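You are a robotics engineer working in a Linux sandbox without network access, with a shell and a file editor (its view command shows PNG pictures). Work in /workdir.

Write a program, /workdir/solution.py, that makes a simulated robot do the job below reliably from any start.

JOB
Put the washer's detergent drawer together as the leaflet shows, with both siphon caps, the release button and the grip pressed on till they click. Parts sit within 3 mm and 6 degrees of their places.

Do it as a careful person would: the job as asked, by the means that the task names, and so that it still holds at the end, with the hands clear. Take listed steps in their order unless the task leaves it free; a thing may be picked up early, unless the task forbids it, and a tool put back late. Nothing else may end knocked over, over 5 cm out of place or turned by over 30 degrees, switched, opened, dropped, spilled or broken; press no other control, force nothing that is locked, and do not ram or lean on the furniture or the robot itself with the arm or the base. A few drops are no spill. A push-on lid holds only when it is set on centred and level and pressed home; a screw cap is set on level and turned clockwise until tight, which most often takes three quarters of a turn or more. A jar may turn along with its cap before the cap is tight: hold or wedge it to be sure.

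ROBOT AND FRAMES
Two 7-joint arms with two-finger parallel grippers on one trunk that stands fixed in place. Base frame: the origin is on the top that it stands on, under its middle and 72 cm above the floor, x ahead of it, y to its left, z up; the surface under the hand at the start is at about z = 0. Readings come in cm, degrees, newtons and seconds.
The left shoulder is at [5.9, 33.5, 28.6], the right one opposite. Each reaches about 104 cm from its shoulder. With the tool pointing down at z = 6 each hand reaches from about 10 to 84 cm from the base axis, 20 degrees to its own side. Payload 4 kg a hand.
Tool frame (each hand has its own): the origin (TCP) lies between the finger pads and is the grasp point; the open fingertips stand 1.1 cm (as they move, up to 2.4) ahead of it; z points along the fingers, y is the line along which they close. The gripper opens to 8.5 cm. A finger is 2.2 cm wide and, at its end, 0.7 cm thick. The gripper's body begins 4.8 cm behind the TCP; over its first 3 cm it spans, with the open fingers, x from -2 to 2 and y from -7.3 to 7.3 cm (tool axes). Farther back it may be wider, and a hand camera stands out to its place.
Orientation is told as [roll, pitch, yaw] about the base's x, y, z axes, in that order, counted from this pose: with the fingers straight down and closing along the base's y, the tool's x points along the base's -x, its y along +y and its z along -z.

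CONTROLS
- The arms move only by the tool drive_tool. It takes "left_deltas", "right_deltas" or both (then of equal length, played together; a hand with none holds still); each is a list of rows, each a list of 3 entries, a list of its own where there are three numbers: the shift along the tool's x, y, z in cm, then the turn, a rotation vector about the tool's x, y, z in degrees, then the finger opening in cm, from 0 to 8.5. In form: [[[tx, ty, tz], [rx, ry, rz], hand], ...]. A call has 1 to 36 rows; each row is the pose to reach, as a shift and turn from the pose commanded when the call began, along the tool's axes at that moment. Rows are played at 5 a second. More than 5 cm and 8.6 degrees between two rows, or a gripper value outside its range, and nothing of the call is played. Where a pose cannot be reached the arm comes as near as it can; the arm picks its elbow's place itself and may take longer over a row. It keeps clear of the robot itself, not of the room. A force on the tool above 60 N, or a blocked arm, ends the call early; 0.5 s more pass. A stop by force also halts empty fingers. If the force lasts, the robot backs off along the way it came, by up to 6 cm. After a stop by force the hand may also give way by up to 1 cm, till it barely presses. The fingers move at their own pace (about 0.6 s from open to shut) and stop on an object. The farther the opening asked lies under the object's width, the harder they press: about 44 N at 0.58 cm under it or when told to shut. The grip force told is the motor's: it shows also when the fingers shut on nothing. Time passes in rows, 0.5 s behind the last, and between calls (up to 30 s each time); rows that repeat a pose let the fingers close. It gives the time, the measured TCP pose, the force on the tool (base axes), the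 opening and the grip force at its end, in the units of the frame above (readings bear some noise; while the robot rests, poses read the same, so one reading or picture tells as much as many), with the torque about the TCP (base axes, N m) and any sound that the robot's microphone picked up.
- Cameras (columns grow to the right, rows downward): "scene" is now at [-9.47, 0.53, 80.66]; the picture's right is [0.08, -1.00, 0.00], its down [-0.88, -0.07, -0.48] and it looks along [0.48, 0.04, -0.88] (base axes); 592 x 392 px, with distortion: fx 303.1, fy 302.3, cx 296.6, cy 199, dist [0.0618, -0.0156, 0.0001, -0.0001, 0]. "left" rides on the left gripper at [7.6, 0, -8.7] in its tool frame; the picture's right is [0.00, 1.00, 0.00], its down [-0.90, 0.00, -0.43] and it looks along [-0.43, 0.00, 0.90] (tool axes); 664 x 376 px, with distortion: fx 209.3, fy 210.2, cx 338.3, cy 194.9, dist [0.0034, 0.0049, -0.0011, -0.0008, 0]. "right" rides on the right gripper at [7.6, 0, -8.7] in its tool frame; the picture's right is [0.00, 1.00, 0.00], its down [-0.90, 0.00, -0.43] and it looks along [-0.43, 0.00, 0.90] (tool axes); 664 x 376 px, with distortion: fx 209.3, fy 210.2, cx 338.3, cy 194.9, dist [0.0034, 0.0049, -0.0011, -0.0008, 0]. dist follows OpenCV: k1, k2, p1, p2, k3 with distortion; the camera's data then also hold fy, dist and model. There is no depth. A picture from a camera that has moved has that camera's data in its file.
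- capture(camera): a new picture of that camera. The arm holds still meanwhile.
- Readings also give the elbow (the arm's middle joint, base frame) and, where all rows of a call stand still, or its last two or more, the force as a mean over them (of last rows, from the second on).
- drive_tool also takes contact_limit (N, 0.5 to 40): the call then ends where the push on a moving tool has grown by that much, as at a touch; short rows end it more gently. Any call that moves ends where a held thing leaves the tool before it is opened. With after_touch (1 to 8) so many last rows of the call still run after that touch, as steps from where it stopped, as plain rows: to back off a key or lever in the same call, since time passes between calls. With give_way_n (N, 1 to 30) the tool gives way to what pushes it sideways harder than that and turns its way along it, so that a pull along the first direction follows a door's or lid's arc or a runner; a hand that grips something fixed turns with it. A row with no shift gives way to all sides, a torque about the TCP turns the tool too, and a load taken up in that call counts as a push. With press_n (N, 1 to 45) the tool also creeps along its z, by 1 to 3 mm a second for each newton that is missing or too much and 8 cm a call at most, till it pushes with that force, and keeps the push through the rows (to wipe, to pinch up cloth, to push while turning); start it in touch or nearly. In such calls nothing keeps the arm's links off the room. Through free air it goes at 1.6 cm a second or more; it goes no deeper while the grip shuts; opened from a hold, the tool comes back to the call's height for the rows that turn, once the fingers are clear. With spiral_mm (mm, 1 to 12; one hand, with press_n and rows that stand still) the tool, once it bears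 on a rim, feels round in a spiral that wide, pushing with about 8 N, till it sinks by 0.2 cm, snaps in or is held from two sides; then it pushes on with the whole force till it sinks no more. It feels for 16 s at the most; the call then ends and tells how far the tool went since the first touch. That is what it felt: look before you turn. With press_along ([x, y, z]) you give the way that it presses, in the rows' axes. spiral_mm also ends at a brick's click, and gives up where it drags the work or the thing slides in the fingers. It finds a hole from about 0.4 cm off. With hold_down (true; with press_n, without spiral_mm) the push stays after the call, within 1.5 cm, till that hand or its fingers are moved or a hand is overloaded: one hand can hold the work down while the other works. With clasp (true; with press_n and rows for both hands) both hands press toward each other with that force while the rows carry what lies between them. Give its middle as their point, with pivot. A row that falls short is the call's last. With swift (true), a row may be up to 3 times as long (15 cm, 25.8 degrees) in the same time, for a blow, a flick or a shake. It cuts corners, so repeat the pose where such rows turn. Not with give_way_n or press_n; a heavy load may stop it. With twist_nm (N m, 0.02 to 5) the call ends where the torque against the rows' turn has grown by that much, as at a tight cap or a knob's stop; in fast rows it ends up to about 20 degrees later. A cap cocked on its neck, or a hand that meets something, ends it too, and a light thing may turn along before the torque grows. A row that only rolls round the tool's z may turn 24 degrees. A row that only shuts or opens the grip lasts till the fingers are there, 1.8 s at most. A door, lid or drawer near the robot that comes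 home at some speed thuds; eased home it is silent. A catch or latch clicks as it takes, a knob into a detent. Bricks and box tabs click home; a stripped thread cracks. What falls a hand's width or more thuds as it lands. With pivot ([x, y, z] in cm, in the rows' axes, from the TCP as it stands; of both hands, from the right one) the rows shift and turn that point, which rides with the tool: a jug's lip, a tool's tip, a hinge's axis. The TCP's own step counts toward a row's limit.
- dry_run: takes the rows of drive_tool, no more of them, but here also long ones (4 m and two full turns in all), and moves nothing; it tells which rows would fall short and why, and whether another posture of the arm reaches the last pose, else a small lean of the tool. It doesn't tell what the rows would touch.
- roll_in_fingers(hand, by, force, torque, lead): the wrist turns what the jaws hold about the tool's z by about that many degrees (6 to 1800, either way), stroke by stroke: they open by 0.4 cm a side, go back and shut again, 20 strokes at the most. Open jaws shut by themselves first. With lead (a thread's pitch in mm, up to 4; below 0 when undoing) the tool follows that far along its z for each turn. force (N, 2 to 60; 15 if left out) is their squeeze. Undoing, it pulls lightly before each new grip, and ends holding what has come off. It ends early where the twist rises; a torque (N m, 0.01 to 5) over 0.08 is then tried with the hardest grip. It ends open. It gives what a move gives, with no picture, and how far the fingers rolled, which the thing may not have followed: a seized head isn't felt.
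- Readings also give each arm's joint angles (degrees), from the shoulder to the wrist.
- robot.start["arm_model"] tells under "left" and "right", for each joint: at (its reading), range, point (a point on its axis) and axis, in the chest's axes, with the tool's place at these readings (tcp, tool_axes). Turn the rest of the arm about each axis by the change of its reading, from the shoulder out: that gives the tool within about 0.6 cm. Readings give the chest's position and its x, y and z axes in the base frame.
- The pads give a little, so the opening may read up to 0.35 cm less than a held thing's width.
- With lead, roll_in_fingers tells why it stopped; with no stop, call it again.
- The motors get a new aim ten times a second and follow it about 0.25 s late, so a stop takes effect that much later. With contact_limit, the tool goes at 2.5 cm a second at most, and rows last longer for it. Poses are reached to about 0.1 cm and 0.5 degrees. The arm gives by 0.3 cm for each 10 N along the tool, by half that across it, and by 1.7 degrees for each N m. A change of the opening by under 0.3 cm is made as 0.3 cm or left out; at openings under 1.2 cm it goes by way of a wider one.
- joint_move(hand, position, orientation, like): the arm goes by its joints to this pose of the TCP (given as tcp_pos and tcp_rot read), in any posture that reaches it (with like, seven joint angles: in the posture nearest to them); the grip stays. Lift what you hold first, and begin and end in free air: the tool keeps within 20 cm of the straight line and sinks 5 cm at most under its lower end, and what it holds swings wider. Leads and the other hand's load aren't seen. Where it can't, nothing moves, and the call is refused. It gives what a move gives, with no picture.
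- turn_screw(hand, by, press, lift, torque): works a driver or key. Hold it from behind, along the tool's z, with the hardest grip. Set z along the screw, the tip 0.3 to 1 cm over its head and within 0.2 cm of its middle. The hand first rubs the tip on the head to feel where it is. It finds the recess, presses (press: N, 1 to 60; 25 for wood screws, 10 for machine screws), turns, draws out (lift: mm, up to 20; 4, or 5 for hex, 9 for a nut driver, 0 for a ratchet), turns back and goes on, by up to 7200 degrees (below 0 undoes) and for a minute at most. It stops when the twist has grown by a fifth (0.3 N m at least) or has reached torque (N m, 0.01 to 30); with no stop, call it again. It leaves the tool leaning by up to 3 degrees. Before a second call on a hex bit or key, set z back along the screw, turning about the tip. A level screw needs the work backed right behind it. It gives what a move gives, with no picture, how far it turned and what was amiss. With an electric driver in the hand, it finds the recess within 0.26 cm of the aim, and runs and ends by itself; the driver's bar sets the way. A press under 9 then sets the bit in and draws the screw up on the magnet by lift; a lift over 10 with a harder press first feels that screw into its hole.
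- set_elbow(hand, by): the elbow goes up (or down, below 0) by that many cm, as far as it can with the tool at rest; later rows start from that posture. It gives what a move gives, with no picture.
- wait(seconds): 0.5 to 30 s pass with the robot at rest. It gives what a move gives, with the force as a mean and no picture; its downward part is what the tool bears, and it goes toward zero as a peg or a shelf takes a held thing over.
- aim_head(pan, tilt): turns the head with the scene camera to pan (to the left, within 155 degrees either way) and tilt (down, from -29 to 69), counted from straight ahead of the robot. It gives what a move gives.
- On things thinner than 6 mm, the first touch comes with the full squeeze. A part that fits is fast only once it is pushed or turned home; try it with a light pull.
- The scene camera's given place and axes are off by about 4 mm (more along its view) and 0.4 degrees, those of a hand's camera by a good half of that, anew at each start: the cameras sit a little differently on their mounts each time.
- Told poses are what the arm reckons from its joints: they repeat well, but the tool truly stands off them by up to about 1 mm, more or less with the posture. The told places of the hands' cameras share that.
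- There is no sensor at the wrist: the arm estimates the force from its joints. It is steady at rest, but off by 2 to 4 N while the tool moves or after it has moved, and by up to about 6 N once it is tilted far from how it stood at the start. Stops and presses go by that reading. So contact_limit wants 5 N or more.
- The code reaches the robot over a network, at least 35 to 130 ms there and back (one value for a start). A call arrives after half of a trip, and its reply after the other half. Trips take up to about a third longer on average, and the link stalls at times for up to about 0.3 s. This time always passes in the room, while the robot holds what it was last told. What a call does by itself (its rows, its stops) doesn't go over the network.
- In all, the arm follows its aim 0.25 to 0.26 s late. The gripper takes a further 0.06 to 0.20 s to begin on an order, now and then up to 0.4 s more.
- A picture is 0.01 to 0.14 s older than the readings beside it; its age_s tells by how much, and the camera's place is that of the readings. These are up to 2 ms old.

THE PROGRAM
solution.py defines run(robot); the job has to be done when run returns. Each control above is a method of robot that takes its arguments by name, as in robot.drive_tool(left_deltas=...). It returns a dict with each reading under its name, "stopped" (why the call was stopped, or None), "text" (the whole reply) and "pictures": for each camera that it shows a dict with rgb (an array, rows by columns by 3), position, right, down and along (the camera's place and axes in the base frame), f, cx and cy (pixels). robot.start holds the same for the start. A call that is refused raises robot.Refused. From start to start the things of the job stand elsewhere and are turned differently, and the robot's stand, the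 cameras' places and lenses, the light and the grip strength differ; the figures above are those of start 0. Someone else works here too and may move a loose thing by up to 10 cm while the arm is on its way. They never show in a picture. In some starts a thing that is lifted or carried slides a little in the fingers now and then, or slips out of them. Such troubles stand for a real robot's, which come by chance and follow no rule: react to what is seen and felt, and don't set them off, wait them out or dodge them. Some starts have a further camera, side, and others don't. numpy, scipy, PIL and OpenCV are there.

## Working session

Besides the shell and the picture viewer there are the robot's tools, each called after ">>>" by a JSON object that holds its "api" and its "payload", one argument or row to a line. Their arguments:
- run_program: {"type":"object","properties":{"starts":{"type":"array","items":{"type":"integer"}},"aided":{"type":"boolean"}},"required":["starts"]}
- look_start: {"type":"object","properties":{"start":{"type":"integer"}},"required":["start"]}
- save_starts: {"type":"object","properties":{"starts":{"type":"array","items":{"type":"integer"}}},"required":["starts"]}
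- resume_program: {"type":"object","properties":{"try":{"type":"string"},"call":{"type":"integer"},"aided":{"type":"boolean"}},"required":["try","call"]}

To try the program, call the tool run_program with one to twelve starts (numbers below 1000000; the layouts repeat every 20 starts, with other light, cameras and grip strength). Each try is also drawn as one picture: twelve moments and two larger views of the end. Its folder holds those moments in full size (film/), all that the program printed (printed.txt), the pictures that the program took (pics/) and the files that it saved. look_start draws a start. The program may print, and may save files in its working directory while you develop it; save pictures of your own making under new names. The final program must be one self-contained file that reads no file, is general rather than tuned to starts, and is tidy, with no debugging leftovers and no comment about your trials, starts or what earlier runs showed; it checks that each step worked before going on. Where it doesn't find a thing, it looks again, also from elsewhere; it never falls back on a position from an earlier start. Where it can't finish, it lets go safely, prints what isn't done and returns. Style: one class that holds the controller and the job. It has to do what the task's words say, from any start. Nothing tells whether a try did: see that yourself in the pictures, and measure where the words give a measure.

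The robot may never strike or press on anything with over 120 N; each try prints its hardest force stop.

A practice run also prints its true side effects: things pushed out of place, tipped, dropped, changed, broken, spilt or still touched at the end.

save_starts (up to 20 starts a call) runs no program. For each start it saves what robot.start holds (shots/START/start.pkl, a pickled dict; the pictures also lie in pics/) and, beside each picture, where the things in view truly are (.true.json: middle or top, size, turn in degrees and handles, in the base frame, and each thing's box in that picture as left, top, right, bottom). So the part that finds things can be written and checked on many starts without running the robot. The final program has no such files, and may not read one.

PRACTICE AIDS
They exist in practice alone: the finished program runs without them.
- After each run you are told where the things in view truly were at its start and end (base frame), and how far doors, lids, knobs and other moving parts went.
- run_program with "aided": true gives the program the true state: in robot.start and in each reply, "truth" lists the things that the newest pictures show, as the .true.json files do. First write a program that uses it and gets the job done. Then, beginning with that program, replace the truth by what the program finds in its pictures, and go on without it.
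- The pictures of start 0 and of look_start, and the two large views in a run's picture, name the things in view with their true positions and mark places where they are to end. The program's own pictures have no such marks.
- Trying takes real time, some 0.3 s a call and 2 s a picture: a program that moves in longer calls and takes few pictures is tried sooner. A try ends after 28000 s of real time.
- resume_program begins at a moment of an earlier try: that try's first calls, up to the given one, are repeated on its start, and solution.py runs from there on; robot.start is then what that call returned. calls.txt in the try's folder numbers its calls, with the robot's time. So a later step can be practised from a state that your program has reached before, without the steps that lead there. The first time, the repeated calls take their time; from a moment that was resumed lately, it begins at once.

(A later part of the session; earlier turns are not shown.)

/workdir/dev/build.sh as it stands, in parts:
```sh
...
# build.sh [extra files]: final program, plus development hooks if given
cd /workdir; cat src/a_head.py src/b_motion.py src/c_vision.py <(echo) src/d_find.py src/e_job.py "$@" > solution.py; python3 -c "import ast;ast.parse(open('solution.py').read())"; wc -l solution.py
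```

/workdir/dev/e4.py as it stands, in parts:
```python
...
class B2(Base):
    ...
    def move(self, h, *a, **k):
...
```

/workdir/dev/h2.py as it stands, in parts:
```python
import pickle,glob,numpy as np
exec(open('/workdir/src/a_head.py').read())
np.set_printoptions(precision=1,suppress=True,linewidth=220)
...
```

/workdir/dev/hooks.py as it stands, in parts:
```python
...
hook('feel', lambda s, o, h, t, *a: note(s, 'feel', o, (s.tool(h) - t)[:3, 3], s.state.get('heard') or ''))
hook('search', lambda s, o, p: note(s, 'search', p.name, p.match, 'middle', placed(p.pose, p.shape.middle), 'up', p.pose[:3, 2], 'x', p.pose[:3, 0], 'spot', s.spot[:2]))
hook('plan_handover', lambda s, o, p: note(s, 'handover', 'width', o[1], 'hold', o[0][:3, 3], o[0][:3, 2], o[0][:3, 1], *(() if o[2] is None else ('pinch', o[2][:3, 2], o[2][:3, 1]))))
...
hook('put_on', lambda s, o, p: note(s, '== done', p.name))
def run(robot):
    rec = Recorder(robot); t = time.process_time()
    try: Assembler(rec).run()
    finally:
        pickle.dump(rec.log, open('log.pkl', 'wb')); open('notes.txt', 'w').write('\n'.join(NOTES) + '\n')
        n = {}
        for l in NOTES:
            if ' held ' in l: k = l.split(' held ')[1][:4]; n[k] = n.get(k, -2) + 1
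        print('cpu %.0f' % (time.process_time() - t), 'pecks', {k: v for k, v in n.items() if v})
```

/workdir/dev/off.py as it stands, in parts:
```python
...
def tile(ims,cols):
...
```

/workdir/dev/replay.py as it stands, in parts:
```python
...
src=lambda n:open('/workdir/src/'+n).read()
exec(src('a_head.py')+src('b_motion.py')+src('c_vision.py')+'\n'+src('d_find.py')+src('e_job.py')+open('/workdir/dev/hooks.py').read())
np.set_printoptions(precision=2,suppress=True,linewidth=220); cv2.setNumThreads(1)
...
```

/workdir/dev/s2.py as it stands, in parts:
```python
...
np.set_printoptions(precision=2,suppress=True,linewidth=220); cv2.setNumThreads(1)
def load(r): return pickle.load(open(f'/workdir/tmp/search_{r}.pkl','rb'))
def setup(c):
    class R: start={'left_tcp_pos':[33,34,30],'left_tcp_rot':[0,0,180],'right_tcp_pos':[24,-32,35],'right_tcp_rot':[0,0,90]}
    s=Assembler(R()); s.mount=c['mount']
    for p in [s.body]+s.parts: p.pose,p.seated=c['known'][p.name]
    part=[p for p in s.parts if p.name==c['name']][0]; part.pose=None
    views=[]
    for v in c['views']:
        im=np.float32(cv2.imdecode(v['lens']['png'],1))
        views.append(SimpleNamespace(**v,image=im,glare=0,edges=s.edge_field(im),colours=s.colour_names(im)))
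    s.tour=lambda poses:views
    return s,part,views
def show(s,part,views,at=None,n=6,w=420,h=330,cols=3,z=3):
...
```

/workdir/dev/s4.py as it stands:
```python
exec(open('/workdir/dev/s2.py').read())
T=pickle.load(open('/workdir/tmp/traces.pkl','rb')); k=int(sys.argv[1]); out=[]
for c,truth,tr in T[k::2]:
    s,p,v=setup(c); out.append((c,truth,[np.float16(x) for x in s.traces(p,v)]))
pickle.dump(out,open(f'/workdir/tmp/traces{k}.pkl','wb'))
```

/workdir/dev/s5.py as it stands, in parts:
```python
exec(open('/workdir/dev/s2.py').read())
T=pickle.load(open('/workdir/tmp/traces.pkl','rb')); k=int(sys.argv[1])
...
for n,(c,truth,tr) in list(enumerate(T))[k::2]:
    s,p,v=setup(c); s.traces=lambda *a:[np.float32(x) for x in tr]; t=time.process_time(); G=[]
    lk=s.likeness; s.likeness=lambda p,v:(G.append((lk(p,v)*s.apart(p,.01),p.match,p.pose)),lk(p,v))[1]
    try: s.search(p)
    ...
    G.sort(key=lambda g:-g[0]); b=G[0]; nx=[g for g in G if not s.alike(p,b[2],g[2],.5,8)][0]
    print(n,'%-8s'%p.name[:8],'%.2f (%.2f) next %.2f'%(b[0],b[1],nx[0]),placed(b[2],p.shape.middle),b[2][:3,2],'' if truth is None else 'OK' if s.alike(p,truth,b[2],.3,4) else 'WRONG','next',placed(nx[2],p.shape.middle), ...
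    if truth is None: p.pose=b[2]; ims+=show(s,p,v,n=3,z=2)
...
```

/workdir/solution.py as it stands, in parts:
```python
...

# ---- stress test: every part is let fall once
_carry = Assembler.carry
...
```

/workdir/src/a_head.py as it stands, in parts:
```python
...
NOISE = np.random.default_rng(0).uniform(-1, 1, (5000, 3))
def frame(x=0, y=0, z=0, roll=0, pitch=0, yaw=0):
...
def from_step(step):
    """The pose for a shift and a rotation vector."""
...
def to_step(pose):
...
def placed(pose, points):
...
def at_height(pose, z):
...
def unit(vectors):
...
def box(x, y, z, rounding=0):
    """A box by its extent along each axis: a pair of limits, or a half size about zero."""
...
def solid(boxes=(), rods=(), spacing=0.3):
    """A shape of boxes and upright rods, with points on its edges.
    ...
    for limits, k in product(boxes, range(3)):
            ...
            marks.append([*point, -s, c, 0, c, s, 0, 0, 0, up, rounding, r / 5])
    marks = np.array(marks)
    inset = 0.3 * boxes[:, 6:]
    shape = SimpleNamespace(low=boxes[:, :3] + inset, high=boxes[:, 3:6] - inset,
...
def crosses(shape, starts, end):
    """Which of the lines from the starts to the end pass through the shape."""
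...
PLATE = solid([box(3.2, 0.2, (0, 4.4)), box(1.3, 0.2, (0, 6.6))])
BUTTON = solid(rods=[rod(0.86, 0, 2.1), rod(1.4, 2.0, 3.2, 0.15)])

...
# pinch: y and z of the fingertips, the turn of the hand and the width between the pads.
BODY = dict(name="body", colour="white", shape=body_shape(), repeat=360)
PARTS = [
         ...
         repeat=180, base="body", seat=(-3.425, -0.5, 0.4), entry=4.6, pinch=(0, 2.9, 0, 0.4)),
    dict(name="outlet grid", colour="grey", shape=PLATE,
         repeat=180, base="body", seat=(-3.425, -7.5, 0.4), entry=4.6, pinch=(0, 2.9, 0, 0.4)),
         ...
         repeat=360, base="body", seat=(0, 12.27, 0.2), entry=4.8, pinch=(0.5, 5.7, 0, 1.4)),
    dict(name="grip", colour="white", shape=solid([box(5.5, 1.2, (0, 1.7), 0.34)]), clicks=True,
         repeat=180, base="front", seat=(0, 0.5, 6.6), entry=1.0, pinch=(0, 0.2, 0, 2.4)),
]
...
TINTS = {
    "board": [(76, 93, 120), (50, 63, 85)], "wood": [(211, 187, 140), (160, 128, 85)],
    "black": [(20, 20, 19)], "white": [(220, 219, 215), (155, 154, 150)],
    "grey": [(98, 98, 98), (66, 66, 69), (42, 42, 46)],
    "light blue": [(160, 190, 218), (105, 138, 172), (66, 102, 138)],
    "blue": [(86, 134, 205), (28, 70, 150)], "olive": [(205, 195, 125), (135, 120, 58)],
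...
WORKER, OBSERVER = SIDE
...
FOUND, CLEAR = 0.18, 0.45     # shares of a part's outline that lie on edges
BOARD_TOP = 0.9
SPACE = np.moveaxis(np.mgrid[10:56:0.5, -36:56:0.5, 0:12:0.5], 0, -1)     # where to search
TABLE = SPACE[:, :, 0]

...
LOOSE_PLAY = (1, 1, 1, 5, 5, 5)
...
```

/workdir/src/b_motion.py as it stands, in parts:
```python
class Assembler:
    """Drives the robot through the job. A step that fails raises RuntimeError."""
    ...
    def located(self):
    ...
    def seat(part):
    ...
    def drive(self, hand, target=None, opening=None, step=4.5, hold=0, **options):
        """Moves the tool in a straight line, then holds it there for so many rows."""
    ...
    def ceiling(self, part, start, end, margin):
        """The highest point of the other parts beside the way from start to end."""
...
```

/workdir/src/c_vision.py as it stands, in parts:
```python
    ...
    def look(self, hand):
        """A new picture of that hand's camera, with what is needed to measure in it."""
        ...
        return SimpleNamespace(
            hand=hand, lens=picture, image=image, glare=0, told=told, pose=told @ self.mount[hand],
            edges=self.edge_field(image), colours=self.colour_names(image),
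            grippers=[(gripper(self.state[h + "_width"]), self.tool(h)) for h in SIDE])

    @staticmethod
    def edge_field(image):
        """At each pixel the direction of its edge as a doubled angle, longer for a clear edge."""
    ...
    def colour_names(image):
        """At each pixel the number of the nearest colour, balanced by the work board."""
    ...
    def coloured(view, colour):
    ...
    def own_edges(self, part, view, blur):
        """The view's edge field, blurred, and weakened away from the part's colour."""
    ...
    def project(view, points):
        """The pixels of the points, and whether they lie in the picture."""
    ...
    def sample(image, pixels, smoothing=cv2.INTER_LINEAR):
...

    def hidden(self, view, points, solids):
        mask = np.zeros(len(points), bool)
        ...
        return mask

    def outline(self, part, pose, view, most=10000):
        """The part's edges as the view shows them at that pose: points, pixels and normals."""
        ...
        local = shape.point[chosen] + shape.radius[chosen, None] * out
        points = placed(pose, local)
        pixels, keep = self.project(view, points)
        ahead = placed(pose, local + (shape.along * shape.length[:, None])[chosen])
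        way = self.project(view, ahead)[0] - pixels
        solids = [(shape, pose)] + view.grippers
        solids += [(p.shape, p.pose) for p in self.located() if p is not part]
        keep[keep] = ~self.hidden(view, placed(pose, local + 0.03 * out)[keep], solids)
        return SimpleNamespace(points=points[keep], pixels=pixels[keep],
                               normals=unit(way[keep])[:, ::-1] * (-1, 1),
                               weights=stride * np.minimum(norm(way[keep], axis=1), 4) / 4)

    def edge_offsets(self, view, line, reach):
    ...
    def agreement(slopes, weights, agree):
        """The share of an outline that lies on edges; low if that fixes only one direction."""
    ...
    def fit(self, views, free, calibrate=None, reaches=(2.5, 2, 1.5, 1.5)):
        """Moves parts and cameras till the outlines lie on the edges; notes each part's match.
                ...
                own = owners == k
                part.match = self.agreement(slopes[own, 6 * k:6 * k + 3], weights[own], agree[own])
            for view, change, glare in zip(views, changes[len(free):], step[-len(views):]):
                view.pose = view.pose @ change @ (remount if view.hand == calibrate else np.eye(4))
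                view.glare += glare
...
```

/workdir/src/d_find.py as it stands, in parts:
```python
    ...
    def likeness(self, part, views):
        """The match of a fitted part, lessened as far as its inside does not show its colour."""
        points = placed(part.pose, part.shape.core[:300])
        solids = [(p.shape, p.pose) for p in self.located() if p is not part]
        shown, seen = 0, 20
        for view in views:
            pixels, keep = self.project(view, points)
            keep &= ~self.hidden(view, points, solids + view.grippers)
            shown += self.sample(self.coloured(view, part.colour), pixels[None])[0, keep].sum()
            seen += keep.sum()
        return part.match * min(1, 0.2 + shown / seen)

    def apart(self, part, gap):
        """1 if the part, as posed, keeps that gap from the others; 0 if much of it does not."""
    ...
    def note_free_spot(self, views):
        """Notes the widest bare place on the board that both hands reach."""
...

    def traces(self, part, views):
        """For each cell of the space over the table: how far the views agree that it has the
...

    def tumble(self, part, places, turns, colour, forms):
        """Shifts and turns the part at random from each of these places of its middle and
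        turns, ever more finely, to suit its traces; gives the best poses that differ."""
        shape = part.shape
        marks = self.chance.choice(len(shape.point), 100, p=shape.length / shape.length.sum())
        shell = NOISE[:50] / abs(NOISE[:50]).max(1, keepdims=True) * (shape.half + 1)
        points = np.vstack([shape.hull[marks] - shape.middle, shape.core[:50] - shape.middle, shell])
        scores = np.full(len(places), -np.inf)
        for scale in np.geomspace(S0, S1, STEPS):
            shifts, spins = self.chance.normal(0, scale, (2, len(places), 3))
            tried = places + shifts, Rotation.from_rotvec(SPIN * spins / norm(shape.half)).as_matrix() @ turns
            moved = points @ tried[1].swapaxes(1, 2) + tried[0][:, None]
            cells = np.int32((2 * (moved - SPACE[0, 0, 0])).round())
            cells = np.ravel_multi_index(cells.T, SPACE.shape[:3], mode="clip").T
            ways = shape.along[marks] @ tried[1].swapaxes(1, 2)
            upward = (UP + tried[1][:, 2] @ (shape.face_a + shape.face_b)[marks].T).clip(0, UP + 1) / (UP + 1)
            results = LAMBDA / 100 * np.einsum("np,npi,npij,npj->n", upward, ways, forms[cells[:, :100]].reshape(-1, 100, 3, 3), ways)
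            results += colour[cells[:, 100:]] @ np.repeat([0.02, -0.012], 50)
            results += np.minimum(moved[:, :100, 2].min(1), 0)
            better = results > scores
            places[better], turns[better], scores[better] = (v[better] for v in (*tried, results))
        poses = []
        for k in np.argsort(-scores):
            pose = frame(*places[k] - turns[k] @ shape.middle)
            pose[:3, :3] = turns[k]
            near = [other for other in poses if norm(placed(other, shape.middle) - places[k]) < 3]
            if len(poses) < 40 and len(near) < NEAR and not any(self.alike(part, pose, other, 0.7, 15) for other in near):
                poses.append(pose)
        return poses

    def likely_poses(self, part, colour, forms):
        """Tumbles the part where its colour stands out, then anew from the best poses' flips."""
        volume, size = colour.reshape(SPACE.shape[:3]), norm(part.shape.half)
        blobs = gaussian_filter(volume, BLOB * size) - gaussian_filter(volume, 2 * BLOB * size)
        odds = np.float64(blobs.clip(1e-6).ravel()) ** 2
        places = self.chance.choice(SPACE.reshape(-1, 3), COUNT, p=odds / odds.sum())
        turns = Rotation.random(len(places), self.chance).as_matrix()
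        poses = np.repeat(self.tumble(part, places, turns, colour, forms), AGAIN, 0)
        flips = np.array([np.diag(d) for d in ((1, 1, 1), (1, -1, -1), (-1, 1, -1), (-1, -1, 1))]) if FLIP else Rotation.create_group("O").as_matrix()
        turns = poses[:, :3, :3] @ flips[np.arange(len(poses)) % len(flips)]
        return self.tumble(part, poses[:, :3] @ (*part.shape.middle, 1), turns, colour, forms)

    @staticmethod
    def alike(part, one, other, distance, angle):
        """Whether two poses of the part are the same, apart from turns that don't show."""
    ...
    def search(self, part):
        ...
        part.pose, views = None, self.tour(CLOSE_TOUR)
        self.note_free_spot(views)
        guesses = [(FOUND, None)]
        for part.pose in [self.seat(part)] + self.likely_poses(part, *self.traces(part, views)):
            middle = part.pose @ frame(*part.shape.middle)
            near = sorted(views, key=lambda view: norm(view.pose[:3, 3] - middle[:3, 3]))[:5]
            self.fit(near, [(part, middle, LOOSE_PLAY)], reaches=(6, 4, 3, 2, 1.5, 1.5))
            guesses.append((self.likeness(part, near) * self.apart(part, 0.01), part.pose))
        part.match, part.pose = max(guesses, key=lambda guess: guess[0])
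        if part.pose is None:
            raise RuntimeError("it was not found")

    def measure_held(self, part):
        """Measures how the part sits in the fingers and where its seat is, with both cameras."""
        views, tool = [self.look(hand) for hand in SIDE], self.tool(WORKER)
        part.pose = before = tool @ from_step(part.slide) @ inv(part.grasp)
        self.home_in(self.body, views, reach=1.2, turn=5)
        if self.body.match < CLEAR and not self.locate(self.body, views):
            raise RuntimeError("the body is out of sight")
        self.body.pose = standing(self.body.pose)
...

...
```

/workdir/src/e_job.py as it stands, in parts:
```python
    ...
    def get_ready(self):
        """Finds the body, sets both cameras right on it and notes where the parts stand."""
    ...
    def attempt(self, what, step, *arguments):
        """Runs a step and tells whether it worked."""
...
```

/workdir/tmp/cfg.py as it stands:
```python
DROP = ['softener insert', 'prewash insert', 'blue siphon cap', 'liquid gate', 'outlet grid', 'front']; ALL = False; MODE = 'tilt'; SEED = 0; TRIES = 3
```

View /workdir/tmp/a.png

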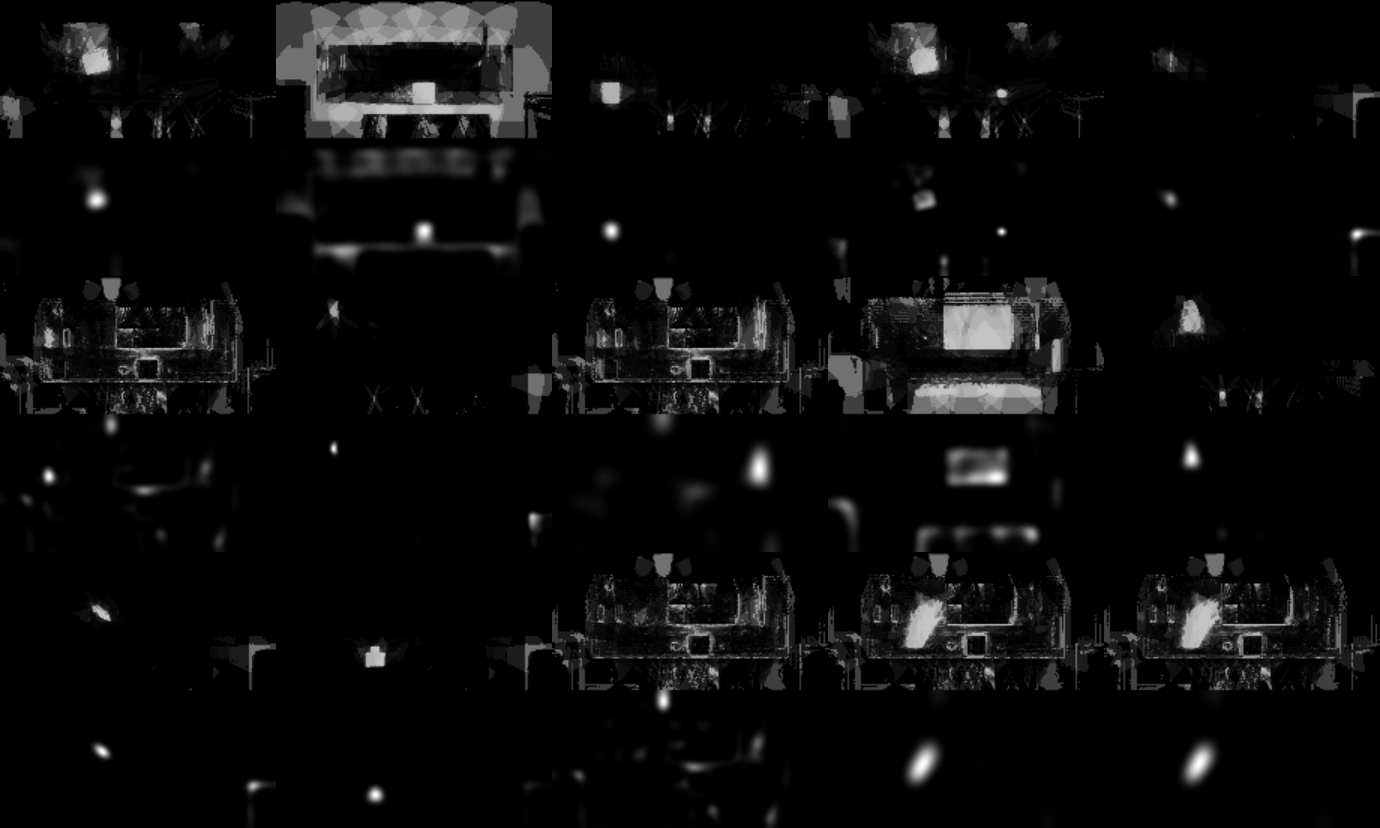

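```bash
cd /workdir && python3 - <<'EOF'
def sub(f,a,b):
    s=open(f).read(); assert s.count(a)==1,(f,a,s.count(a)); open(f,'w').write(s.replace(a,b))
C,D='src/c_vision.py','src/d_find.py'
sub(C,'''            edges=self.edge_field(image), colours=self.colour_names(image),
''','''            edges=self.edge_field(image), colours=self.colour_names(image),
            masked=np.zeros(image.shape[:2], np.uint8),
''')
s=open(C).read()
i,j=s.index('    def hidden('),s.index('    def outline(')
s=s[:i]+'''    def visible(self, view, points, part, also=()):
        """Which of the points show in the view, past the hands, the other parts and the mask;
        then the rows and columns of those."""
        pixels, keep = self.project(view, points)
        pixels = np.int32(pixels.round())[:, ::-1]
        keep[keep] = view.masked[tuple(pixels[keep].T)] == 0
        others = [(p.shape, p.pose) for p in self.located() if p is not part]
        for shape, pose in [*also, *view.grippers, *others]:
            back = inv(pose)
            keep[keep] = ~crosses(shape, placed(back, points[keep]), placed(back, view.pose[:3, 3]))
        return keep, tuple(pixels[keep].T)

'''+s[j:]
open(C,'w').write(s)
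sub(C,'''        points = placed(pose, local)
        pixels, keep = self.project(view, points)
        ahead = placed(pose, local + (shape.along * shape.length[:, None])[chosen])
        way = self.project(view, ahead)[0] - pixels
        solids = [(shape, pose)] + view.grippers
        solids += [(p.shape, p.pose) for p in self.located() if p is not part]
        keep[keep] = ~self.hidden(view, placed(pose, local + 0.03 * out)[keep], solids)
        return SimpleNamespace(points=points[keep], pixels=pixels[keep],
                               normals=unit(way[keep])[:, ::-1] * (-1, 1),
                               weights=stride * np.minimum(norm(way[keep], axis=1), 4) / 4)
''','''        keep = self.visible(view, placed(pose, local + 0.03 * out), part, [(shape, pose)])[0]
        ahead = local + (shape.along * shape.length[:, None])[chosen]
        points = placed(pose, np.array([local[keep], ahead[keep]]))
        pixels, further = self.project(view, points)[0]
        return SimpleNamespace(points=points[0], pixels=pixels,
                               normals=unit(further - pixels)[:, ::-1] * (-1, 1),
                               weights=stride * np.minimum(norm(further - pixels, axis=1), 4) / 4)
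''')
sub(C,'''                part.match = self.agreement(slopes[own, 6 * k:6 * k + 3], weights[own], agree[own])
''','''                part.match = self.agreement(slopes[own, 6 * k:6 * k + 3], weights[own], agree[own])
                part.support = weights[own] @ agree[own]
''')
sub(D,'''        points = placed(part.pose, part.shape.core[:300])
        solids = [(p.shape, p.pose) for p in self.located() if p is not part]
        shown, seen = 0, 20
        for view in views:
            pixels, keep = self.project(view, points)
            keep &= ~self.hidden(view, points, solids + view.grippers)
            shown += self.sample(self.coloured(view, part.colour), pixels[None])[0, keep].sum()
            seen += keep.sum()
        return part.match * min(1, 0.2 + shown / seen)
''','''        points = placed(part.pose, part.shape.core[:300])
        shown = np.hstack([self.coloured(view, part.colour)[self.visible(view, points, part)[1]]
                           for view in views])
        return part.match * min(1, 0.2 + shown.sum() / (len(shown) + 20))
''')
s=open(D).read()
i,j=s.index('    def traces('),s.index('    def tumble(')
s=s[:i]+'''    def mask_known_edges(self, view):
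        pixels = np.vstack([self.outline(part, part.pose, view).pixels for part in self.located()])
        view.masked[tuple(np.int32(pixels.round()).T[::-1])] = 1
        view.masked = cv2.dilate(view.masked, np.ones((7, 7)))

    def traces(self, part, views):
        """For each cell of the space over the table: how far the views agree that it has the
        part's colour, and a quadratic form that tells so for an edge in any direction."""
        cells = SPACE.reshape(-1, 3)
        sums = np.zeros((len(cells), 11), np.float32)
        for view in views:
            near = np.flatnonzero(norm(cells[:, :2] - view.pose[:2, 3], axis=1) < 24)
            keep, pixels = self.visible(view, cells[near], part)
            sight = unit(cells[near[keep]] - view.pose[:3, 3])
            x, y = np.cross(view.pose[:3, 1], sight), np.cross(sight, view.pose[:3, 0])
            cosine, sine = self.own_edges(part, view, blur=2.5)[pixels].T[..., None, None]
            form = (cosine * (y[..., None] * y[:, None] - x[..., None] * x[:, None])
                    - 2 * sine * x[..., None] * y[:, None])
            colour = self.coloured(view, part.colour)[pixels]
            sums[near[keep]] += np.c_[np.ones(len(colour)), colour, form.reshape(-1, 9)]
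        means = sums[:, 1:] / (sums[:, :1] + 1)
        return means[:, 0] ** 2, means[:, 1:].reshape(-1, 3, 3)

'''+s[j:]
s=s.replace('forms[cells[:, :100]].reshape(-1, 100, 3, 3)','forms.reshape(-1, 3, 3)[cells[:, :100]]')
i,j=s.index('        self.note_free_spot(views)\n        guesses'),s.index('    def measure_held(')
s=s[:i]+'''        self.note_free_spot(views)
        for view in views:
            self.mask_known_edges(view)
        guesses = []
        for part.pose in [self.seat(part)] + self.likely_poses(part, *self.traces(part, views)):
            middle = part.pose @ frame(*part.shape.middle)
            near = [view for view in views if self.project(view, middle[:3, 3])[1]]
            near = sorted(near, key=lambda view: norm(view.pose[:2, 3] - middle[:2, 3]))[:6]
            if len(near) > 1:
                self.fit(near, [(part, middle, LOOSE_PLAY)], reaches=(6, 4, 3, 2, 1.5, 1.5))
                score = self.likeness(part, near) * self.apart(part, 0.01)
                if score > FOUND:
                    guesses.append((score * part.support, score, part.pose))
        if not guesses:
            raise RuntimeError("it was not found")
        _, part.match, part.pose = max(guesses, key=lambda guess: guess[0])

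'''+s[j:]
open(D,'w').write(s)
sub('dev/s2.py',"glare=0,","glare=0,masked=np.zeros(im.shape[:2],'u1'),")
sub('dev/s2.py',"    part=[p for","    if s.parts[0].pose is None and c['name']!=s.parts[0].name: s.parts[0].pose=frame(30.4,-3.9,.9,yaw=14)\n    part=[p for")
sub('dev/s5.py',"G.append((lk(p,v)*s.apart(p,.01),p.match,p.pose))","G.append((lk(p,v)*s.apart(p,.01)*p.support,lk(p,v),p.pose))")
sub('dev/s5.py',"'%.2f (%.2f) next %.2f'","'%.0f (%.2f) next %.0f'")
sub('dev/s4.py',"s,p,v=setup(c); out","s,p,v=setup(c); [s.mask_known_edges(x) for x in v]; out")
EOF
cat > dev/s4.sh <<'EOF'
cd /workdir; (python3 dev/s4.py 0 & python3 dev/s4.py 1; wait); python3 -c "
import pickle
a,b=[pickle.load(open(f'/workdir/tmp/traces{k}.pkl','rb')) for k in (0,1)]; T=[0]*(len(a)+len(b)); T[::2]=a; T[1::2]=b; pickle.dump(T,open('/workdir/tmp/traces.pkl','wb'))"; rm tmp/traces[01].pkl
EOF
cat > dev/s5.sh <<'EOF'
cd /workdir; (python3 dev/s5.py 0 > tmp/o1 & python3 dev/s5.py 1 > tmp/o2; wait); sort -n tmp/o1 tmp/o2; python3 -c "
exec(open('/workdir/dev/s2.py').read()); tile(sum([pickle.load(open(f'/workdir/tmp/ims{k}.pkl','rb')) for k in (0,1)],[]),3)"
EOF
bash dev/s4.sh; bash dev/s5.sh
```

```text
0 softener 684 (0.73) next 680 [30.4  -3.87  3.83] [ 0. -0.  1.] OK next [30.41 -3.87  2.49] [-0.01  0.   -1.  ] 20s
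1 bleach i 789 (0.77) next 789 [40.65 13.09  3.86] [ 0.   -0.01  1.  ] OK next [40.65 13.09  2.51] [ 0.  0. -1.] 21s
2 prewash  554 (0.74) next 390 [ 40.7  -16.45   4.04] [-0. -0.  1.] OK next [ 40.75 -16.55   2.14] [ 0.01 -0.01 -1.  ] 19s
3 blue sip 77 (0.57) next 44 [40.96 21.56  3.26] [-0.   -0.01  1.  ] OK next [41.32 21.6   3.37] [-0.18 -0.01  0.98] 14s
4 liquid g 130 (0.55) next 73 [ 30.45 -13.93   4.23] [ 0. -0.  1.] OK next [43.56 49.73  0.63] [-0.    1.   -0.03] 14s
5 outlet g 118 (0.58) next 76 [ 30.47 -20.01   4.25] [0.01 0.05 1.  ] WRONG next [ 30.47 -20.2    4.24] [0.01 0.2  0.98] 14s
6 release  69 (0.68) next 26 [ 21.39 -16.96   2.45] [-0.    0.01  1.  ] OK next [ 20.71 -17.01   2.75] [0.66 0.07 0.74] 13s
7 front    241 (0.53) next 116 [26.2  33.    4.72] [-0.  0.  1.] OK next [26.17 32.76  4.16] [0.01 0.13 0.99] 20s
8 grip     105 (0.63) next 105 [36.43 40.03  2.  ] [-0.   -1.   -0.01] WRONG next [36.43 40.03  2.  ] [0.   1.   0.01] 14s
9 prewash  362 (0.73) next 315 [23.16 -7.25  5.22] [-0.71 -0.07  0.7 ] OK next [24.59 -7.1   3.86] [ 0.71  0.07 -0.7 ] 17s
10 liquid g 99 (0.75) next 69 [29.72 -2.61  5.37] [-0.41 -0.84  0.36] OK next [29.7  -2.63  5.32] [-0.52 -0.12 -0.84] 15s
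11 liquid g 305 (0.73) next 196 [44.45 -3.19  1.26] [-1.   -0.01  0.02] OK next [44.52 -3.19  1.22] [-0.99 -0.02 -0.13] 15s
12 outlet g 2 (0.16) next 2 [34.19 12.68  3.68] [ 0.01 -0.92 -0.39]  next [34.12 13.46  3.19] [ 0.    0.72 -0.69] 15s
13 front    254 (0.62) next 186 [34.49 -4.7   7.05] [-0.08 -0.73  0.67]  next [34.57 -3.98  6.37] [ 0.08  0.74 -0.67] 18s
14 front    247 (0.61) next 188 [34.5  -4.72  7.05] [-0.08 -0.73  0.67]  next [34.58 -4.    6.37] [ 0.08  0.74 -0.67] 19s<string>:588: RuntimeWarning: invalid value encountered in cast
<string>:588: RuntimeWarning: invalid value encountered in cast
<string>:588: RuntimeWarning: invalid value encountered in cast
<string>:588: RuntimeWarning: invalid value encountered in cast
```

```bash
cd /workdir && python3 - <<'EOF'
def sub(f,a,b):
    s=open(f).read(); assert s.count(a)==1,(f,a,s.count(a)); open(f,'w').write(s.replace(a,b))
sub('src/c_vision.py',"pixels = np.int32(pixels.round())[:, ::-1]","pixels = np.int32(np.round(pixels * keep[:, None]))[:, ::-1]")
sub('src/a_head.py',"    marks = np.array(marks)\n","    marks = np.unique(np.round(marks, 5), axis=0)\n")
EOF
cat > tmp/t.py <<'EOF'
exec(open('/workdir/dev/s2.py').read())
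T=pickle.load(open('/workdir/tmp/traces.pkl','rb'))
c,truth,_=T[8]; s,p,v=setup(c); p.pose=truth; mid=truth@frame(*p.shape.middle)
near=[x for x in v if s.project(x,mid[:3,3])[1]]; near=sorted(near,key=lambda x:norm(x.pose[:2,3]-mid[:2,3]))[:6]
s.fit(near,[(p,mid,LOOSE_PLAY)],reaches=(6,4,3,2,1.5,1.5)); print(len(near),p.match,p.support,to_step(p.pose),[x.pose[:3,3] for x in near])
ims=show(s,p,v,n=3,z=3)
c=T[12][0]; s,p,v=setup(c); at=np.array([31,-5.5,5.])
ims+=show(s,p,v,at=at,n=3,z=3)
pal=np.float32([t[0] for t in TINTS.values()])
for x in v: x.image=pal[x.colours]
ims+=show(s,p,v,at=at,n=3,z=3)
tile(ims,3)
EOF
python3 tmp/t.py
```

```text
6 0.5769812431134201 151.69662928954077 [36.39 40.37  0.89  7.71 -0.54 -0.4 ] [array([34.17, 33.49, 25.64]), array([34.16, 47.49, 25.59]), array([42.61, 32.17, 25.59]), array([34.43, 18.51, 25.62]), array([42.44, 16.09, 25.63]), array([34.52,  2.67, 25.71])]
```

View /workdir/tmp/a.png

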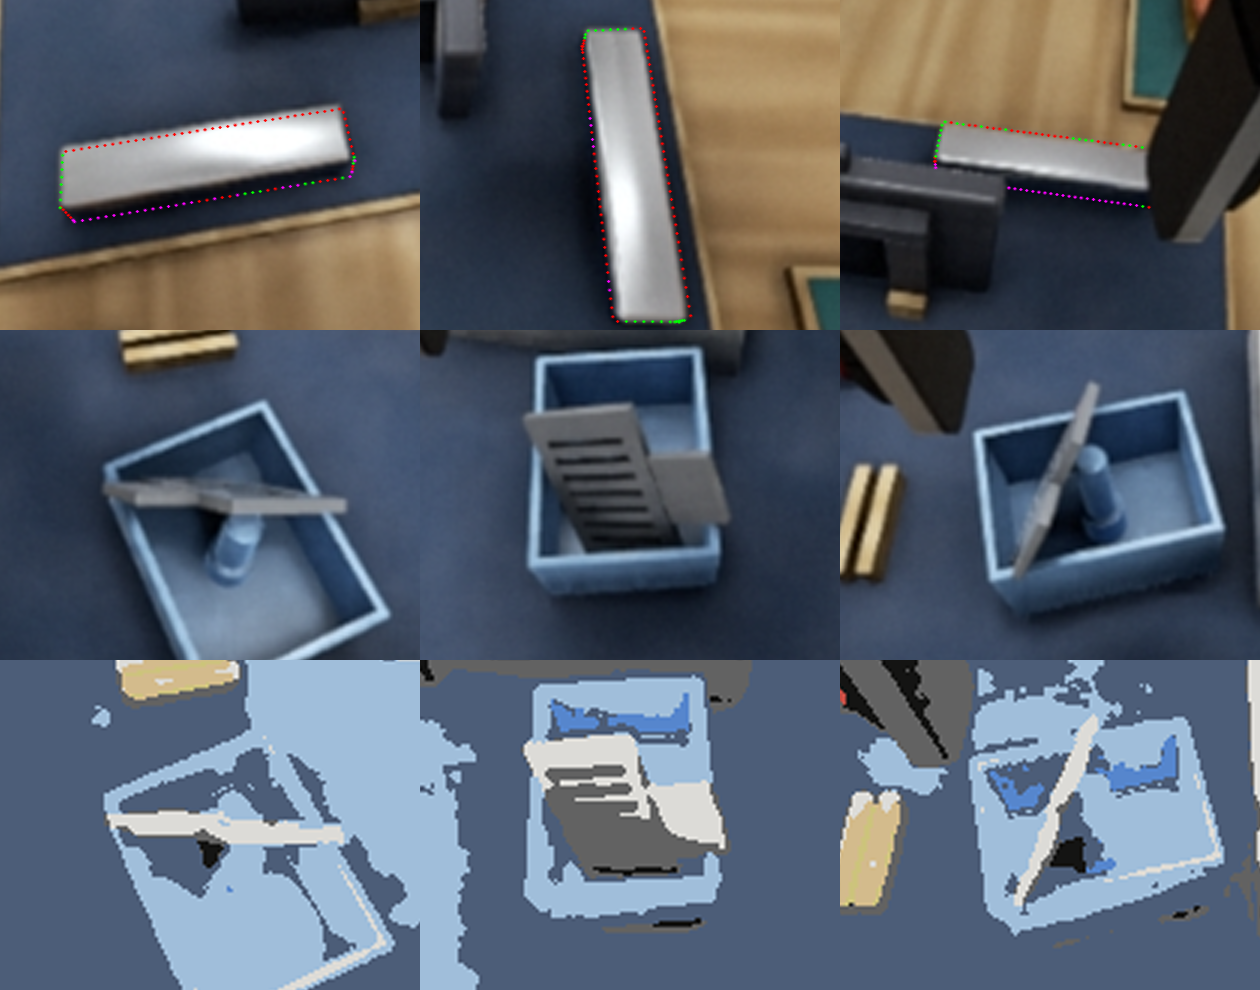

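```bash
cd /workdir && python3 - <<'EOF'
def sub(f,a,b):
    s=open(f).read(); assert s.count(a)==1,(f,a,s.count(a)); open(f,'w').write(s.replace(a,b))
A,D='src/a_head.py','src/d_find.py'
sub(A,'''"white": [(220, 219, 215), (155, 154, 150)],''','''"white": [(220, 219, 215)], "silver": [(155, 154, 150)],''')
sub(A,'name="body", colour="white"','name="body", colour="white, silver"')
sub(A,'name="outlet grid", colour="grey"','name="outlet grid", colour="grey, silver"')
sub(A,'''    dict(name="grip", colour="white", shape=solid([box(5.5, 1.2, (0, 1.7), 0.34)]), clicks=True,
''','''    dict(name="grip", colour="white, silver", shape=GRIP, clicks=True,
''')
sub(A,'''BUTTON = solid(''','''GRIP = solid([box(5.5, 1.2, (0, 1.7), 0.34)])
BUTTON = solid(''')
s=open(D).read()
i,j=s.index('    def tumble('),s.index('    @staticmethod\n    def alike')
s=s[:i]+'''    def tumble(self, part, places, turns, colour, forms):
        """From each of these places and turns of the part, tries ever smaller changes at random
        to suit its traces; gives the best poses that differ."""
        shape, scores = part.shape, np.full(len(places), -np.inf)
        marks = self.chance.choice(len(shape.point), 100, p=shape.length / shape.length.sum())
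        shell = shape.middle + (shape.half + 1) * NOISE[:50] / abs(NOISE[:50]).max(1)[:, None]
        points = np.vstack([shape.hull[marks], shape.core[:50], shell]) - shape.middle
        for scale in np.geomspace(0.75, 0.08, 60):
            shifts, spins = self.chance.normal(0, scale, (2, len(places), 3))
            shifted = places + shifts
            turned = Rotation.from_rotvec(1.5 * spins / norm(shape.half)).as_matrix() @ turns
            moved = points @ turned.swapaxes(1, 2) + shifted[:, None]
            cells = np.int32(np.round((moved - SPACE[0, 0, 0]) / CELL))
            cells = np.ravel_multi_index(cells.T, SPACE.shape[:3], mode="clip").T
            ways = shape.along[marks] @ turned.swapaxes(1, 2)
            upward = 1.5 + turned[:, 2] @ (shape.face_a + shape.face_b)[marks].T
            results = (np.einsum("np,npi,npij,npj->n", upward, ways, forms[cells[:, :100]], ways)
                       + colour[cells[:, 100:]] @ np.repeat([0.8, -0.5], 50)
                       + 40 * moved[:, :100, 2].min(1).clip(max=0))
            better = results > scores
            places[better], turns[better] = shifted[better], turned[better]
            scores = np.maximum(scores, results)
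        poses = []
        for k in np.argsort(-scores):
            pose = frame(*places[k] - turns[k] @ shape.middle)
            pose[:3, :3] = turns[k]
            near = [other for other in poses if norm(placed(other, shape.middle) - places[k]) < 3]
            if len(near) < 20 and not any(self.alike(part, pose, other, 0.7, 15) for other in near):
                poses.append(pose)
            if len(poses) == 40:
                break
        return poses

    def likely_poses(self, part, colour, forms):
        """Tumbles the part where its colour stands out, then from the best poses' quarter turns."""
        volume, size = colour.reshape(SPACE.shape[:3]), norm(part.shape.half)
        blobs = gaussian_filter(volume, size / 2) - gaussian_filter(volume, size)
        odds = np.float64(blobs.clip(1e-6).ravel()) ** 2
        places = self.chance.choice(SPACE.reshape(-1, 3), 3000, p=odds / odds.sum())
        turns = Rotation.random(len(places), self.chance).as_matrix()
        poses = np.repeat(self.tumble(part, places, turns, colour, forms), 3, axis=0)
        places = np.repeat(poses[:, :3] @ (*part.shape.middle, 1), 24, axis=0)
        turns = poses[:, None, :3, :3] @ Rotation.create_group("O").as_matrix()
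        return self.tumble(part, places, turns.reshape(-1, 3, 3), colour, forms)

'''+s[j:]
open(D,'w').write(s)
sub(A,'''SPACE = np.moveaxis(np.mgrid[10:56:0.5, -36:56:0.5, 0:12:0.5], 0, -1)     # where to search
''','''CELL = 0.5
SPACE = np.moveaxis(np.mgrid[10:56:CELL, -36:56:CELL, 0:12:CELL], 0, -1)     # where to search
''')
sub('dev/hooks.py','''def run(robot):''','''CASES = []
_search = Assembler.search
def search(s, part):
    known = {p.name: (None if p.pose is None else p.pose.copy(), p.seated) for p in [s.body] + s.parts}
    seen = []; look = s.look; s.look = lambda h: (seen.append(look(h)), seen[-1])[1]
    try: _search(s, part)
    finally:
        del s.look
        CASES.append(dict(name=part.name, known=known, found=part.pose, mount=dict(s.mount), views=[dict(hand=v.hand, lens={**{k: x for k, x in v.lens.items() if k != 'rgb'}, 'png': cv2.imencode('.png', v.lens['rgb'])[1]}, pose=v.pose, told=v.told, grippers=v.grippers) for v in seen]))
        pickle.dump(CASES, open('cases.pkl', 'wb'))
Assembler.search = search
def run(robot):''')
sub('dev/hooks.py',"'search', p.name, p.match,","'search', p.name, p.match, float(p.support),")
sub('dev/s2.py',"def load(r): return pickle.load(open(f'/workdir/tmp/search_{r}.pkl','rb'))","def load(r): return pickle.load(open(f'/workdir/runs/{r}/cases.pkl','rb'))")
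sub('dev/s2.py',"    if s.parts[0].pose is None and","    if 'run' in c and s.parts[0].pose is None and")
sub('dev/s5.py',"[np.float32(x) for x in tr]","[np.float32(tr[0]),np.float32(tr[1]).reshape(-1,3,3)]")
EOF
mv tmp/search_018_start21.pkl runs/018_start21/cases.pkl
cat > dev/drops.py <<'EOF'


# ---- stress test: parts are let fall
_carry = Assembler.carry
def carry(s, part):
    part.drops = getattr(part, 'drops', 0) + 1
    if part.drops > DROP.get(part.name, 0): return _carry(s, part)
    rng = np.random.default_rng(int(abs(s.robot.start['left_tcp_pos'][0] * 100)) + 7 * s.parts.index(part) + SEED + 1000 * part.drops)
    start, end = part.pose, s.seat(part)
    height = s.ceiling(part, start, end, norm(part.shape.half[:2]) + 1.5) + 3
    s.drive(WORKER, at_height(start, height) @ part.grasp, step=3)
    if MODE == 'way':
        share = rng.uniform(0, 1); move = to_step(inv(s.aim[WORKER]) @ at_height(end, height) @ part.grasp)
        n = int(max(norm(move[:3]) / 4.5, norm(move[3:]) / 8)) + 1; gap = min(part.pinch[3] + 2, 8); when = int(share * (n + 1)) - 1
        rows = [[*(min(k / n, 1) * move).reshape(2, 3).tolist(), 0.0 if k < when else gap] for k in range(1, n + 4)]
        s.held.clear(); s.state = s.robot.drive_tool(left_deltas=rows); s.aim[WORKER] = s.tool(WORKER); s.opening[WORKER] = gap
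    else:
        tool = at_height(start, height) @ part.grasp; tool[:2, 3] = s.spot[0] - 3, s.spot[1]; tool = at_height(tool, 15)
        s.drive(WORKER, tool)
        axis = rng.uniform(0, 2 * np.pi); lean = from_step(np.r_[0, 0, 0, np.cos(axis), np.sin(axis), 0] * 40)
        if part.name == 'grip': lean = frame(roll=45 * (-1) ** part.drops)
        s.drive(WORKER, at_height(tool @ lean, 12)); s.held.clear(); s.drive(WORKER, opening=min(part.pinch[3] + 3, 8), hold=2)
    raise RuntimeError('let fall')
Assembler.carry = carry
def assemble(s):
    s.get_ready()
    wanted = [p for p in s.parts if p.name in DROP]
    for part in s.parts:
        if not ALL and not any(part is p or part is p.base for p in wanted): continue
        s.clicked = False
        for k in range(TRIES + DROP.get(part.name, 0)):
            if s.attempt(part.name, s.put_on, part): break
            part.pose = None
        else: raise RuntimeError(part.name + ' FAILED')
Assembler.assemble = assemble
EOF
echo "DROP = {'blue siphon cap': 1, 'outlet grid': 1, 'release button': 1, 'grip': 2}; ALL = False; MODE = 'tilt'; SEED = 0; TRIES = 2" > tmp/cfg.py
dev/build.sh dev/hooks.py dev/drops.py tmp/cfg.py; bash dev/s4.sh; bash dev/s5.sh | cut -c1-90
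```

```text
1234 solution.py
0 softener 595 (0.74) next 382 [30.41 -3.87  3.84] [ 0. -0.  1.] OK next [30.41 -3.87  2.4
1 bleach i 698 (0.77) next 358 [40.65 13.08  3.87] [ 0. -0.  1.] OK next [40.75 13.14  2.9
2 prewash  490 (0.75) next 225 [ 40.7  -16.45   4.04] [-0. -0.  1.] OK next [ 40.68 -16.58
3 blue sip 77 (0.57) next 45 [40.96 21.56  3.27] [-0.   -0.01  1.  ] OK next [41.3  21.59 
4 liquid g 130 (0.54) next 78 [ 30.45 -13.93   4.23] [ 0. -0.  1.] OK next [ 30.47 -14.06 
5 outlet g 125 (0.61) next 37 [ 30.47 -20.01   4.25] [0.01 0.05 1.  ] WRONG next [ 30.53 -
6 release  67 (0.67) next 25 [ 21.4  -16.96   2.46] [-0.01  0.01  1.  ] OK next [ 20.64 -1
7 front    218 (0.50) next 122 [26.22 33.06  4.78] [-0.   -0.03  1.  ] OK next [26.23 32.8
8 grip     105 (0.63) next 104 [36.44 40.03  2.01] [-0.   -1.   -0.01] WRONG next [36.43 4
9 prewash  242 (0.68) next 166 [23.17 -7.25  5.23] [-0.71 -0.07  0.7 ] OK next [24.6  -7.1
10 liquid g 93 (0.74) next 71 [29.71 -2.61  5.36] [-0.41 -0.84  0.36] OK next [29.72 -2.5 
11 liquid g 285 (0.73) next 196 [44.46 -3.17  1.24] [-1.   -0.01  0.02] OK next [44.52 -3.
12 outlet g 30 (0.41) next 24 [30.58  4.31  3.58] [ 0.   -0.96 -0.28]  next [27.85  8.38  
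13 front    255 (0.62) next 184 [34.49 -4.7   7.05] [-0.08 -0.73  0.67]  next [34.56 -3.98
14 front    248 (0.61) next 189 [34.5  -4.72  7.05] [-0.08 -0.73  0.67]  next [34.58 -4.  
```

>>> {"api": "run_program", "payload": {
  "starts": [22]
}}

```text
start 22: the program ran to its end; ended at 634 s after 336 calls; force stops 0; side effects: none; picture: runs/019_start22/film.png
truly, at the start (base frame, cm): softener insert middle [40.7, 30.5, 3.7], turned -90.0 degrees; bleach insert middle [40.7, 13.0, 3.7], turned -90.0 degrees; prewash insert middle [40.7, -16.5, 4.0], turned -90.0 degrees; liquid gate middle [30.5, -14.0, 4.2], turned -90.0 degrees; outlet grid middle [30.5, -20.0, 4.2], turned -90.0 degrees; dispenser front middle [26.3, 33.0, 4.7], turned -90.0 degrees; blue siphon cap middle [41.0, 21.5, 3.3], turned -90.0 degrees; yellow siphon cap middle [41.0, 4.8, 3.3], turned -90.0 degrees; release button middle [21.5, -17.0, 2.5], turned -90.0 degrees; dispenser grip middle [36.5, 40.0, 1.8], turned -90.0 degrees; detergent drawer leaflet middle [57.8, 6.8, 13.3], turned -90.0 degrees; blue sun tee middle [52.6, -38.2, 3.5], its own corners (two of the hem, then the upper outer ends) [[43.5, -35.9, 0.5], [61.7, -34.0, 0.6], [57.6, -37.5, 0.5], [48.8, -39.4, 0.5]], the middle of its top edge [59.1, -41.2, 1.5], 19% lying open; blue work board middle [31.5, 10.0, 1.1], turned -90.0 degrees; laundry tray middle [52.5, -37.0, 2.5], turned 180.0 degrees; dispenser body middle [27.0, 14.0, 3.4], turned -90.0 degrees; folded orange tee middle [53.5, 56.5, 4.0], turned -89.0 degrees
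truly, at the end (base frame, cm): softener insert middle [30.5, 19.9, 4.1], turned -90.0 degrees; bleach insert middle [40.7, 13.0, 3.7], turned -90.0 degrees; prewash insert middle [40.7, -16.5, 4.0], turned -90.0 degrees; liquid gate middle [30.5, -14.0, 4.2], turned -90.0 degrees; outlet grid middle [37.1, -9.6, 1.1], turned -72.0 degrees; dispenser front middle [26.3, 33.0, 4.7], turned -90.0 degrees; blue siphon cap middle [30.5, 19.9, 5.7], turned 13.0 degrees; yellow siphon cap middle [41.0, 4.8, 3.3], turned -90.0 degrees; release button middle [21.5, -17.0, 2.5], turned -90.0 degrees; dispenser grip middle [36.5, 40.0, 1.8], turned -90.0 degrees; dispenser body middle [27.0, 14.0, 3.4], turned -90.0 degrees; blue work board middle [31.5, 10.0, 1.1], turned -90.0 degrees; folded orange tee middle [53.5, 56.5, 4.0], turned -89.0 degrees; folded yellow tee middle [54.5, 56.9, 1.9], turned -91.0 degrees; detergent drawer leaflet middle [57.8, 6.8, 13.3], turned -90.0 degrees; teal work board middle [54.0, 57.0, 0.5], turned -90.0 degrees
Trouble with the blue siphon cap: let fall.
Trouble with the blue siphon cap: the fingers met something on their way.
Trouble with the outlet grid: let fall.
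Trouble with the outlet grid: the left hand was stopped: stopped in row 4 (left hand): the held thing left the tool; the commanded pose is now the measured one.
Trouble with the outlet grid: the fingers missed it.
Trouble with the job: outlet grid FAILED.
Not put on: bleach insert, prewash insert, yellow siphon cap, liquid gate, outlet grid, release button, front, grip
cpu 128 pecks {'blue': 1}
```

```bash
cd /workdir && cat > dev/n.sh <<'EOF'
cut -c1-${2:-190} /workdir/runs/$1/notes.txt | grep -v " feel \| locate .* 3 \| held \|mounts\|pressed\| check .* \[\|put_on RAISED let"
EOF
bash dev/n.sh 019_start22; cat > dev/s6.py <<'EOF'
"""pictures of the search cases of a run: s6.py RUN [indices]"""
exec(open('/workdir/dev/s2.py').read())
C=load(sys.argv[1]); ims=[]
for k in (map(int,sys.argv[2:]) if sys.argv[2:] else range(len(C))):
    s,p,v=setup(C[k]); p.pose=C[k]['found']
    if p.pose is not None: ims+=show(s,p,v,n=4,z=3,w=320,h=240)
tile(ims,4)
EOF
python3 dev/s6.py 019_start22
```

```text
 60.6 #23 locate softener insert 1 0.81 [40.69 30.49  0.94 -0.01  0.04  0.21]
 96.3 #47 == done softener insert
 99.0 #50 locate blue siphon cap 1 0.43 [40.92 21.49  0.91  0.02 -0.01  0.14]
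150.2 #91 search blue siphon cap 0.72 14.71 middle [35.07 -1.63  2.22] up [0.57 0.81 0.12] x [ 0.48 -0.45  0.76] spot [39. -8.]
150.2 #91 handover width 2.11 hold [ 1.26 -1.06  2.62] [-0.76  0.64 -0.12] [-0.65 -0.76  0.  ] pinch [ 0.  0. -1.] [-0.87  0.5   0.  ]
208.7 #106 stand_up RAISED the fingers met something on their way
208.7 #106 put_on RAISED the fingers met something on their way
256.8 #138 search blue siphon cap 0.75 63.11 middle [39.24 -7.91  2.31] up [-0.99  0.01  0.11] x [0.11 0.24 0.97] spot [32. -3.]
256.8 #138 handover width 4.66 hold [1.03 0.18 2.33] [-0.97  0.24 -0.  ] [-0.  0.  1.] pinch [ 0.  0. -1.] [-0. -1.  0.]
346.4 #163 stood up blue siphon cap
350.7 #166 locate blue siphon cap 1 0.46 [31.84 -3.58  0.9   0.    0.    0.78]
390.9 #198 == done blue siphon cap
394.4 #201 locate outlet grid 1 0.46 [ 30.45 -19.95   0.9   -0.03   0.    -0.37]
443.8 #242 search outlet grid 0.45 52.7 middle [27.95 -1.14  1.15] up [-0.2   0.98  0.01] x [ 0.98  0.2  -0.03] spot [38. -6.]
443.8 #242 handover width 6.4 hold [-0.   -1.48  3.09] [-0.    1.   -0.01] [-1.  0. -0.] pinch [ 0.  0. -1.] [0. 1. 0.]
515.0 #281 search outlet grid 0.44 195.35 middle [26.   -1.72  1.12] up [-0.2   0.98  0.03] x [-0.98 -0.2   0.03] spot [37. -6.]
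515.0 #281 handover width 6.4 hold [-0.    1.47  3.11] [ 0.   -1.   -0.03] [ 1. -0. -0.] pinch [ 0.  0. -1.] [-0. -1.  0.]
595.7 #306 stood up outlet grid
599.3 #309 locate outlet grid 1 0.27 [40.07 -7.54  0.9   0.02  0.03 90.78]
604.6 #313 locate outlet grid 1 0.22 [ 38.9   -8.41   0.9   -0.03   0.03 -89.15]
607.9 #317 locate outlet grid 1 0.22 [ 38.74 -11.21   0.9   -0.04   0.04 -88.  ]
612.6 #321 locate outlet grid 1 0.39 [ 38.28 -12.21   0.9   -0.04   0.04 -93.27]
617.2 #325 locate outlet grid 1 0.29 [ 37.98 -12.57   0.9   -0.04   0.03 -96.7 ]
624.7 #329 put_on RAISED the fingers missed it
```

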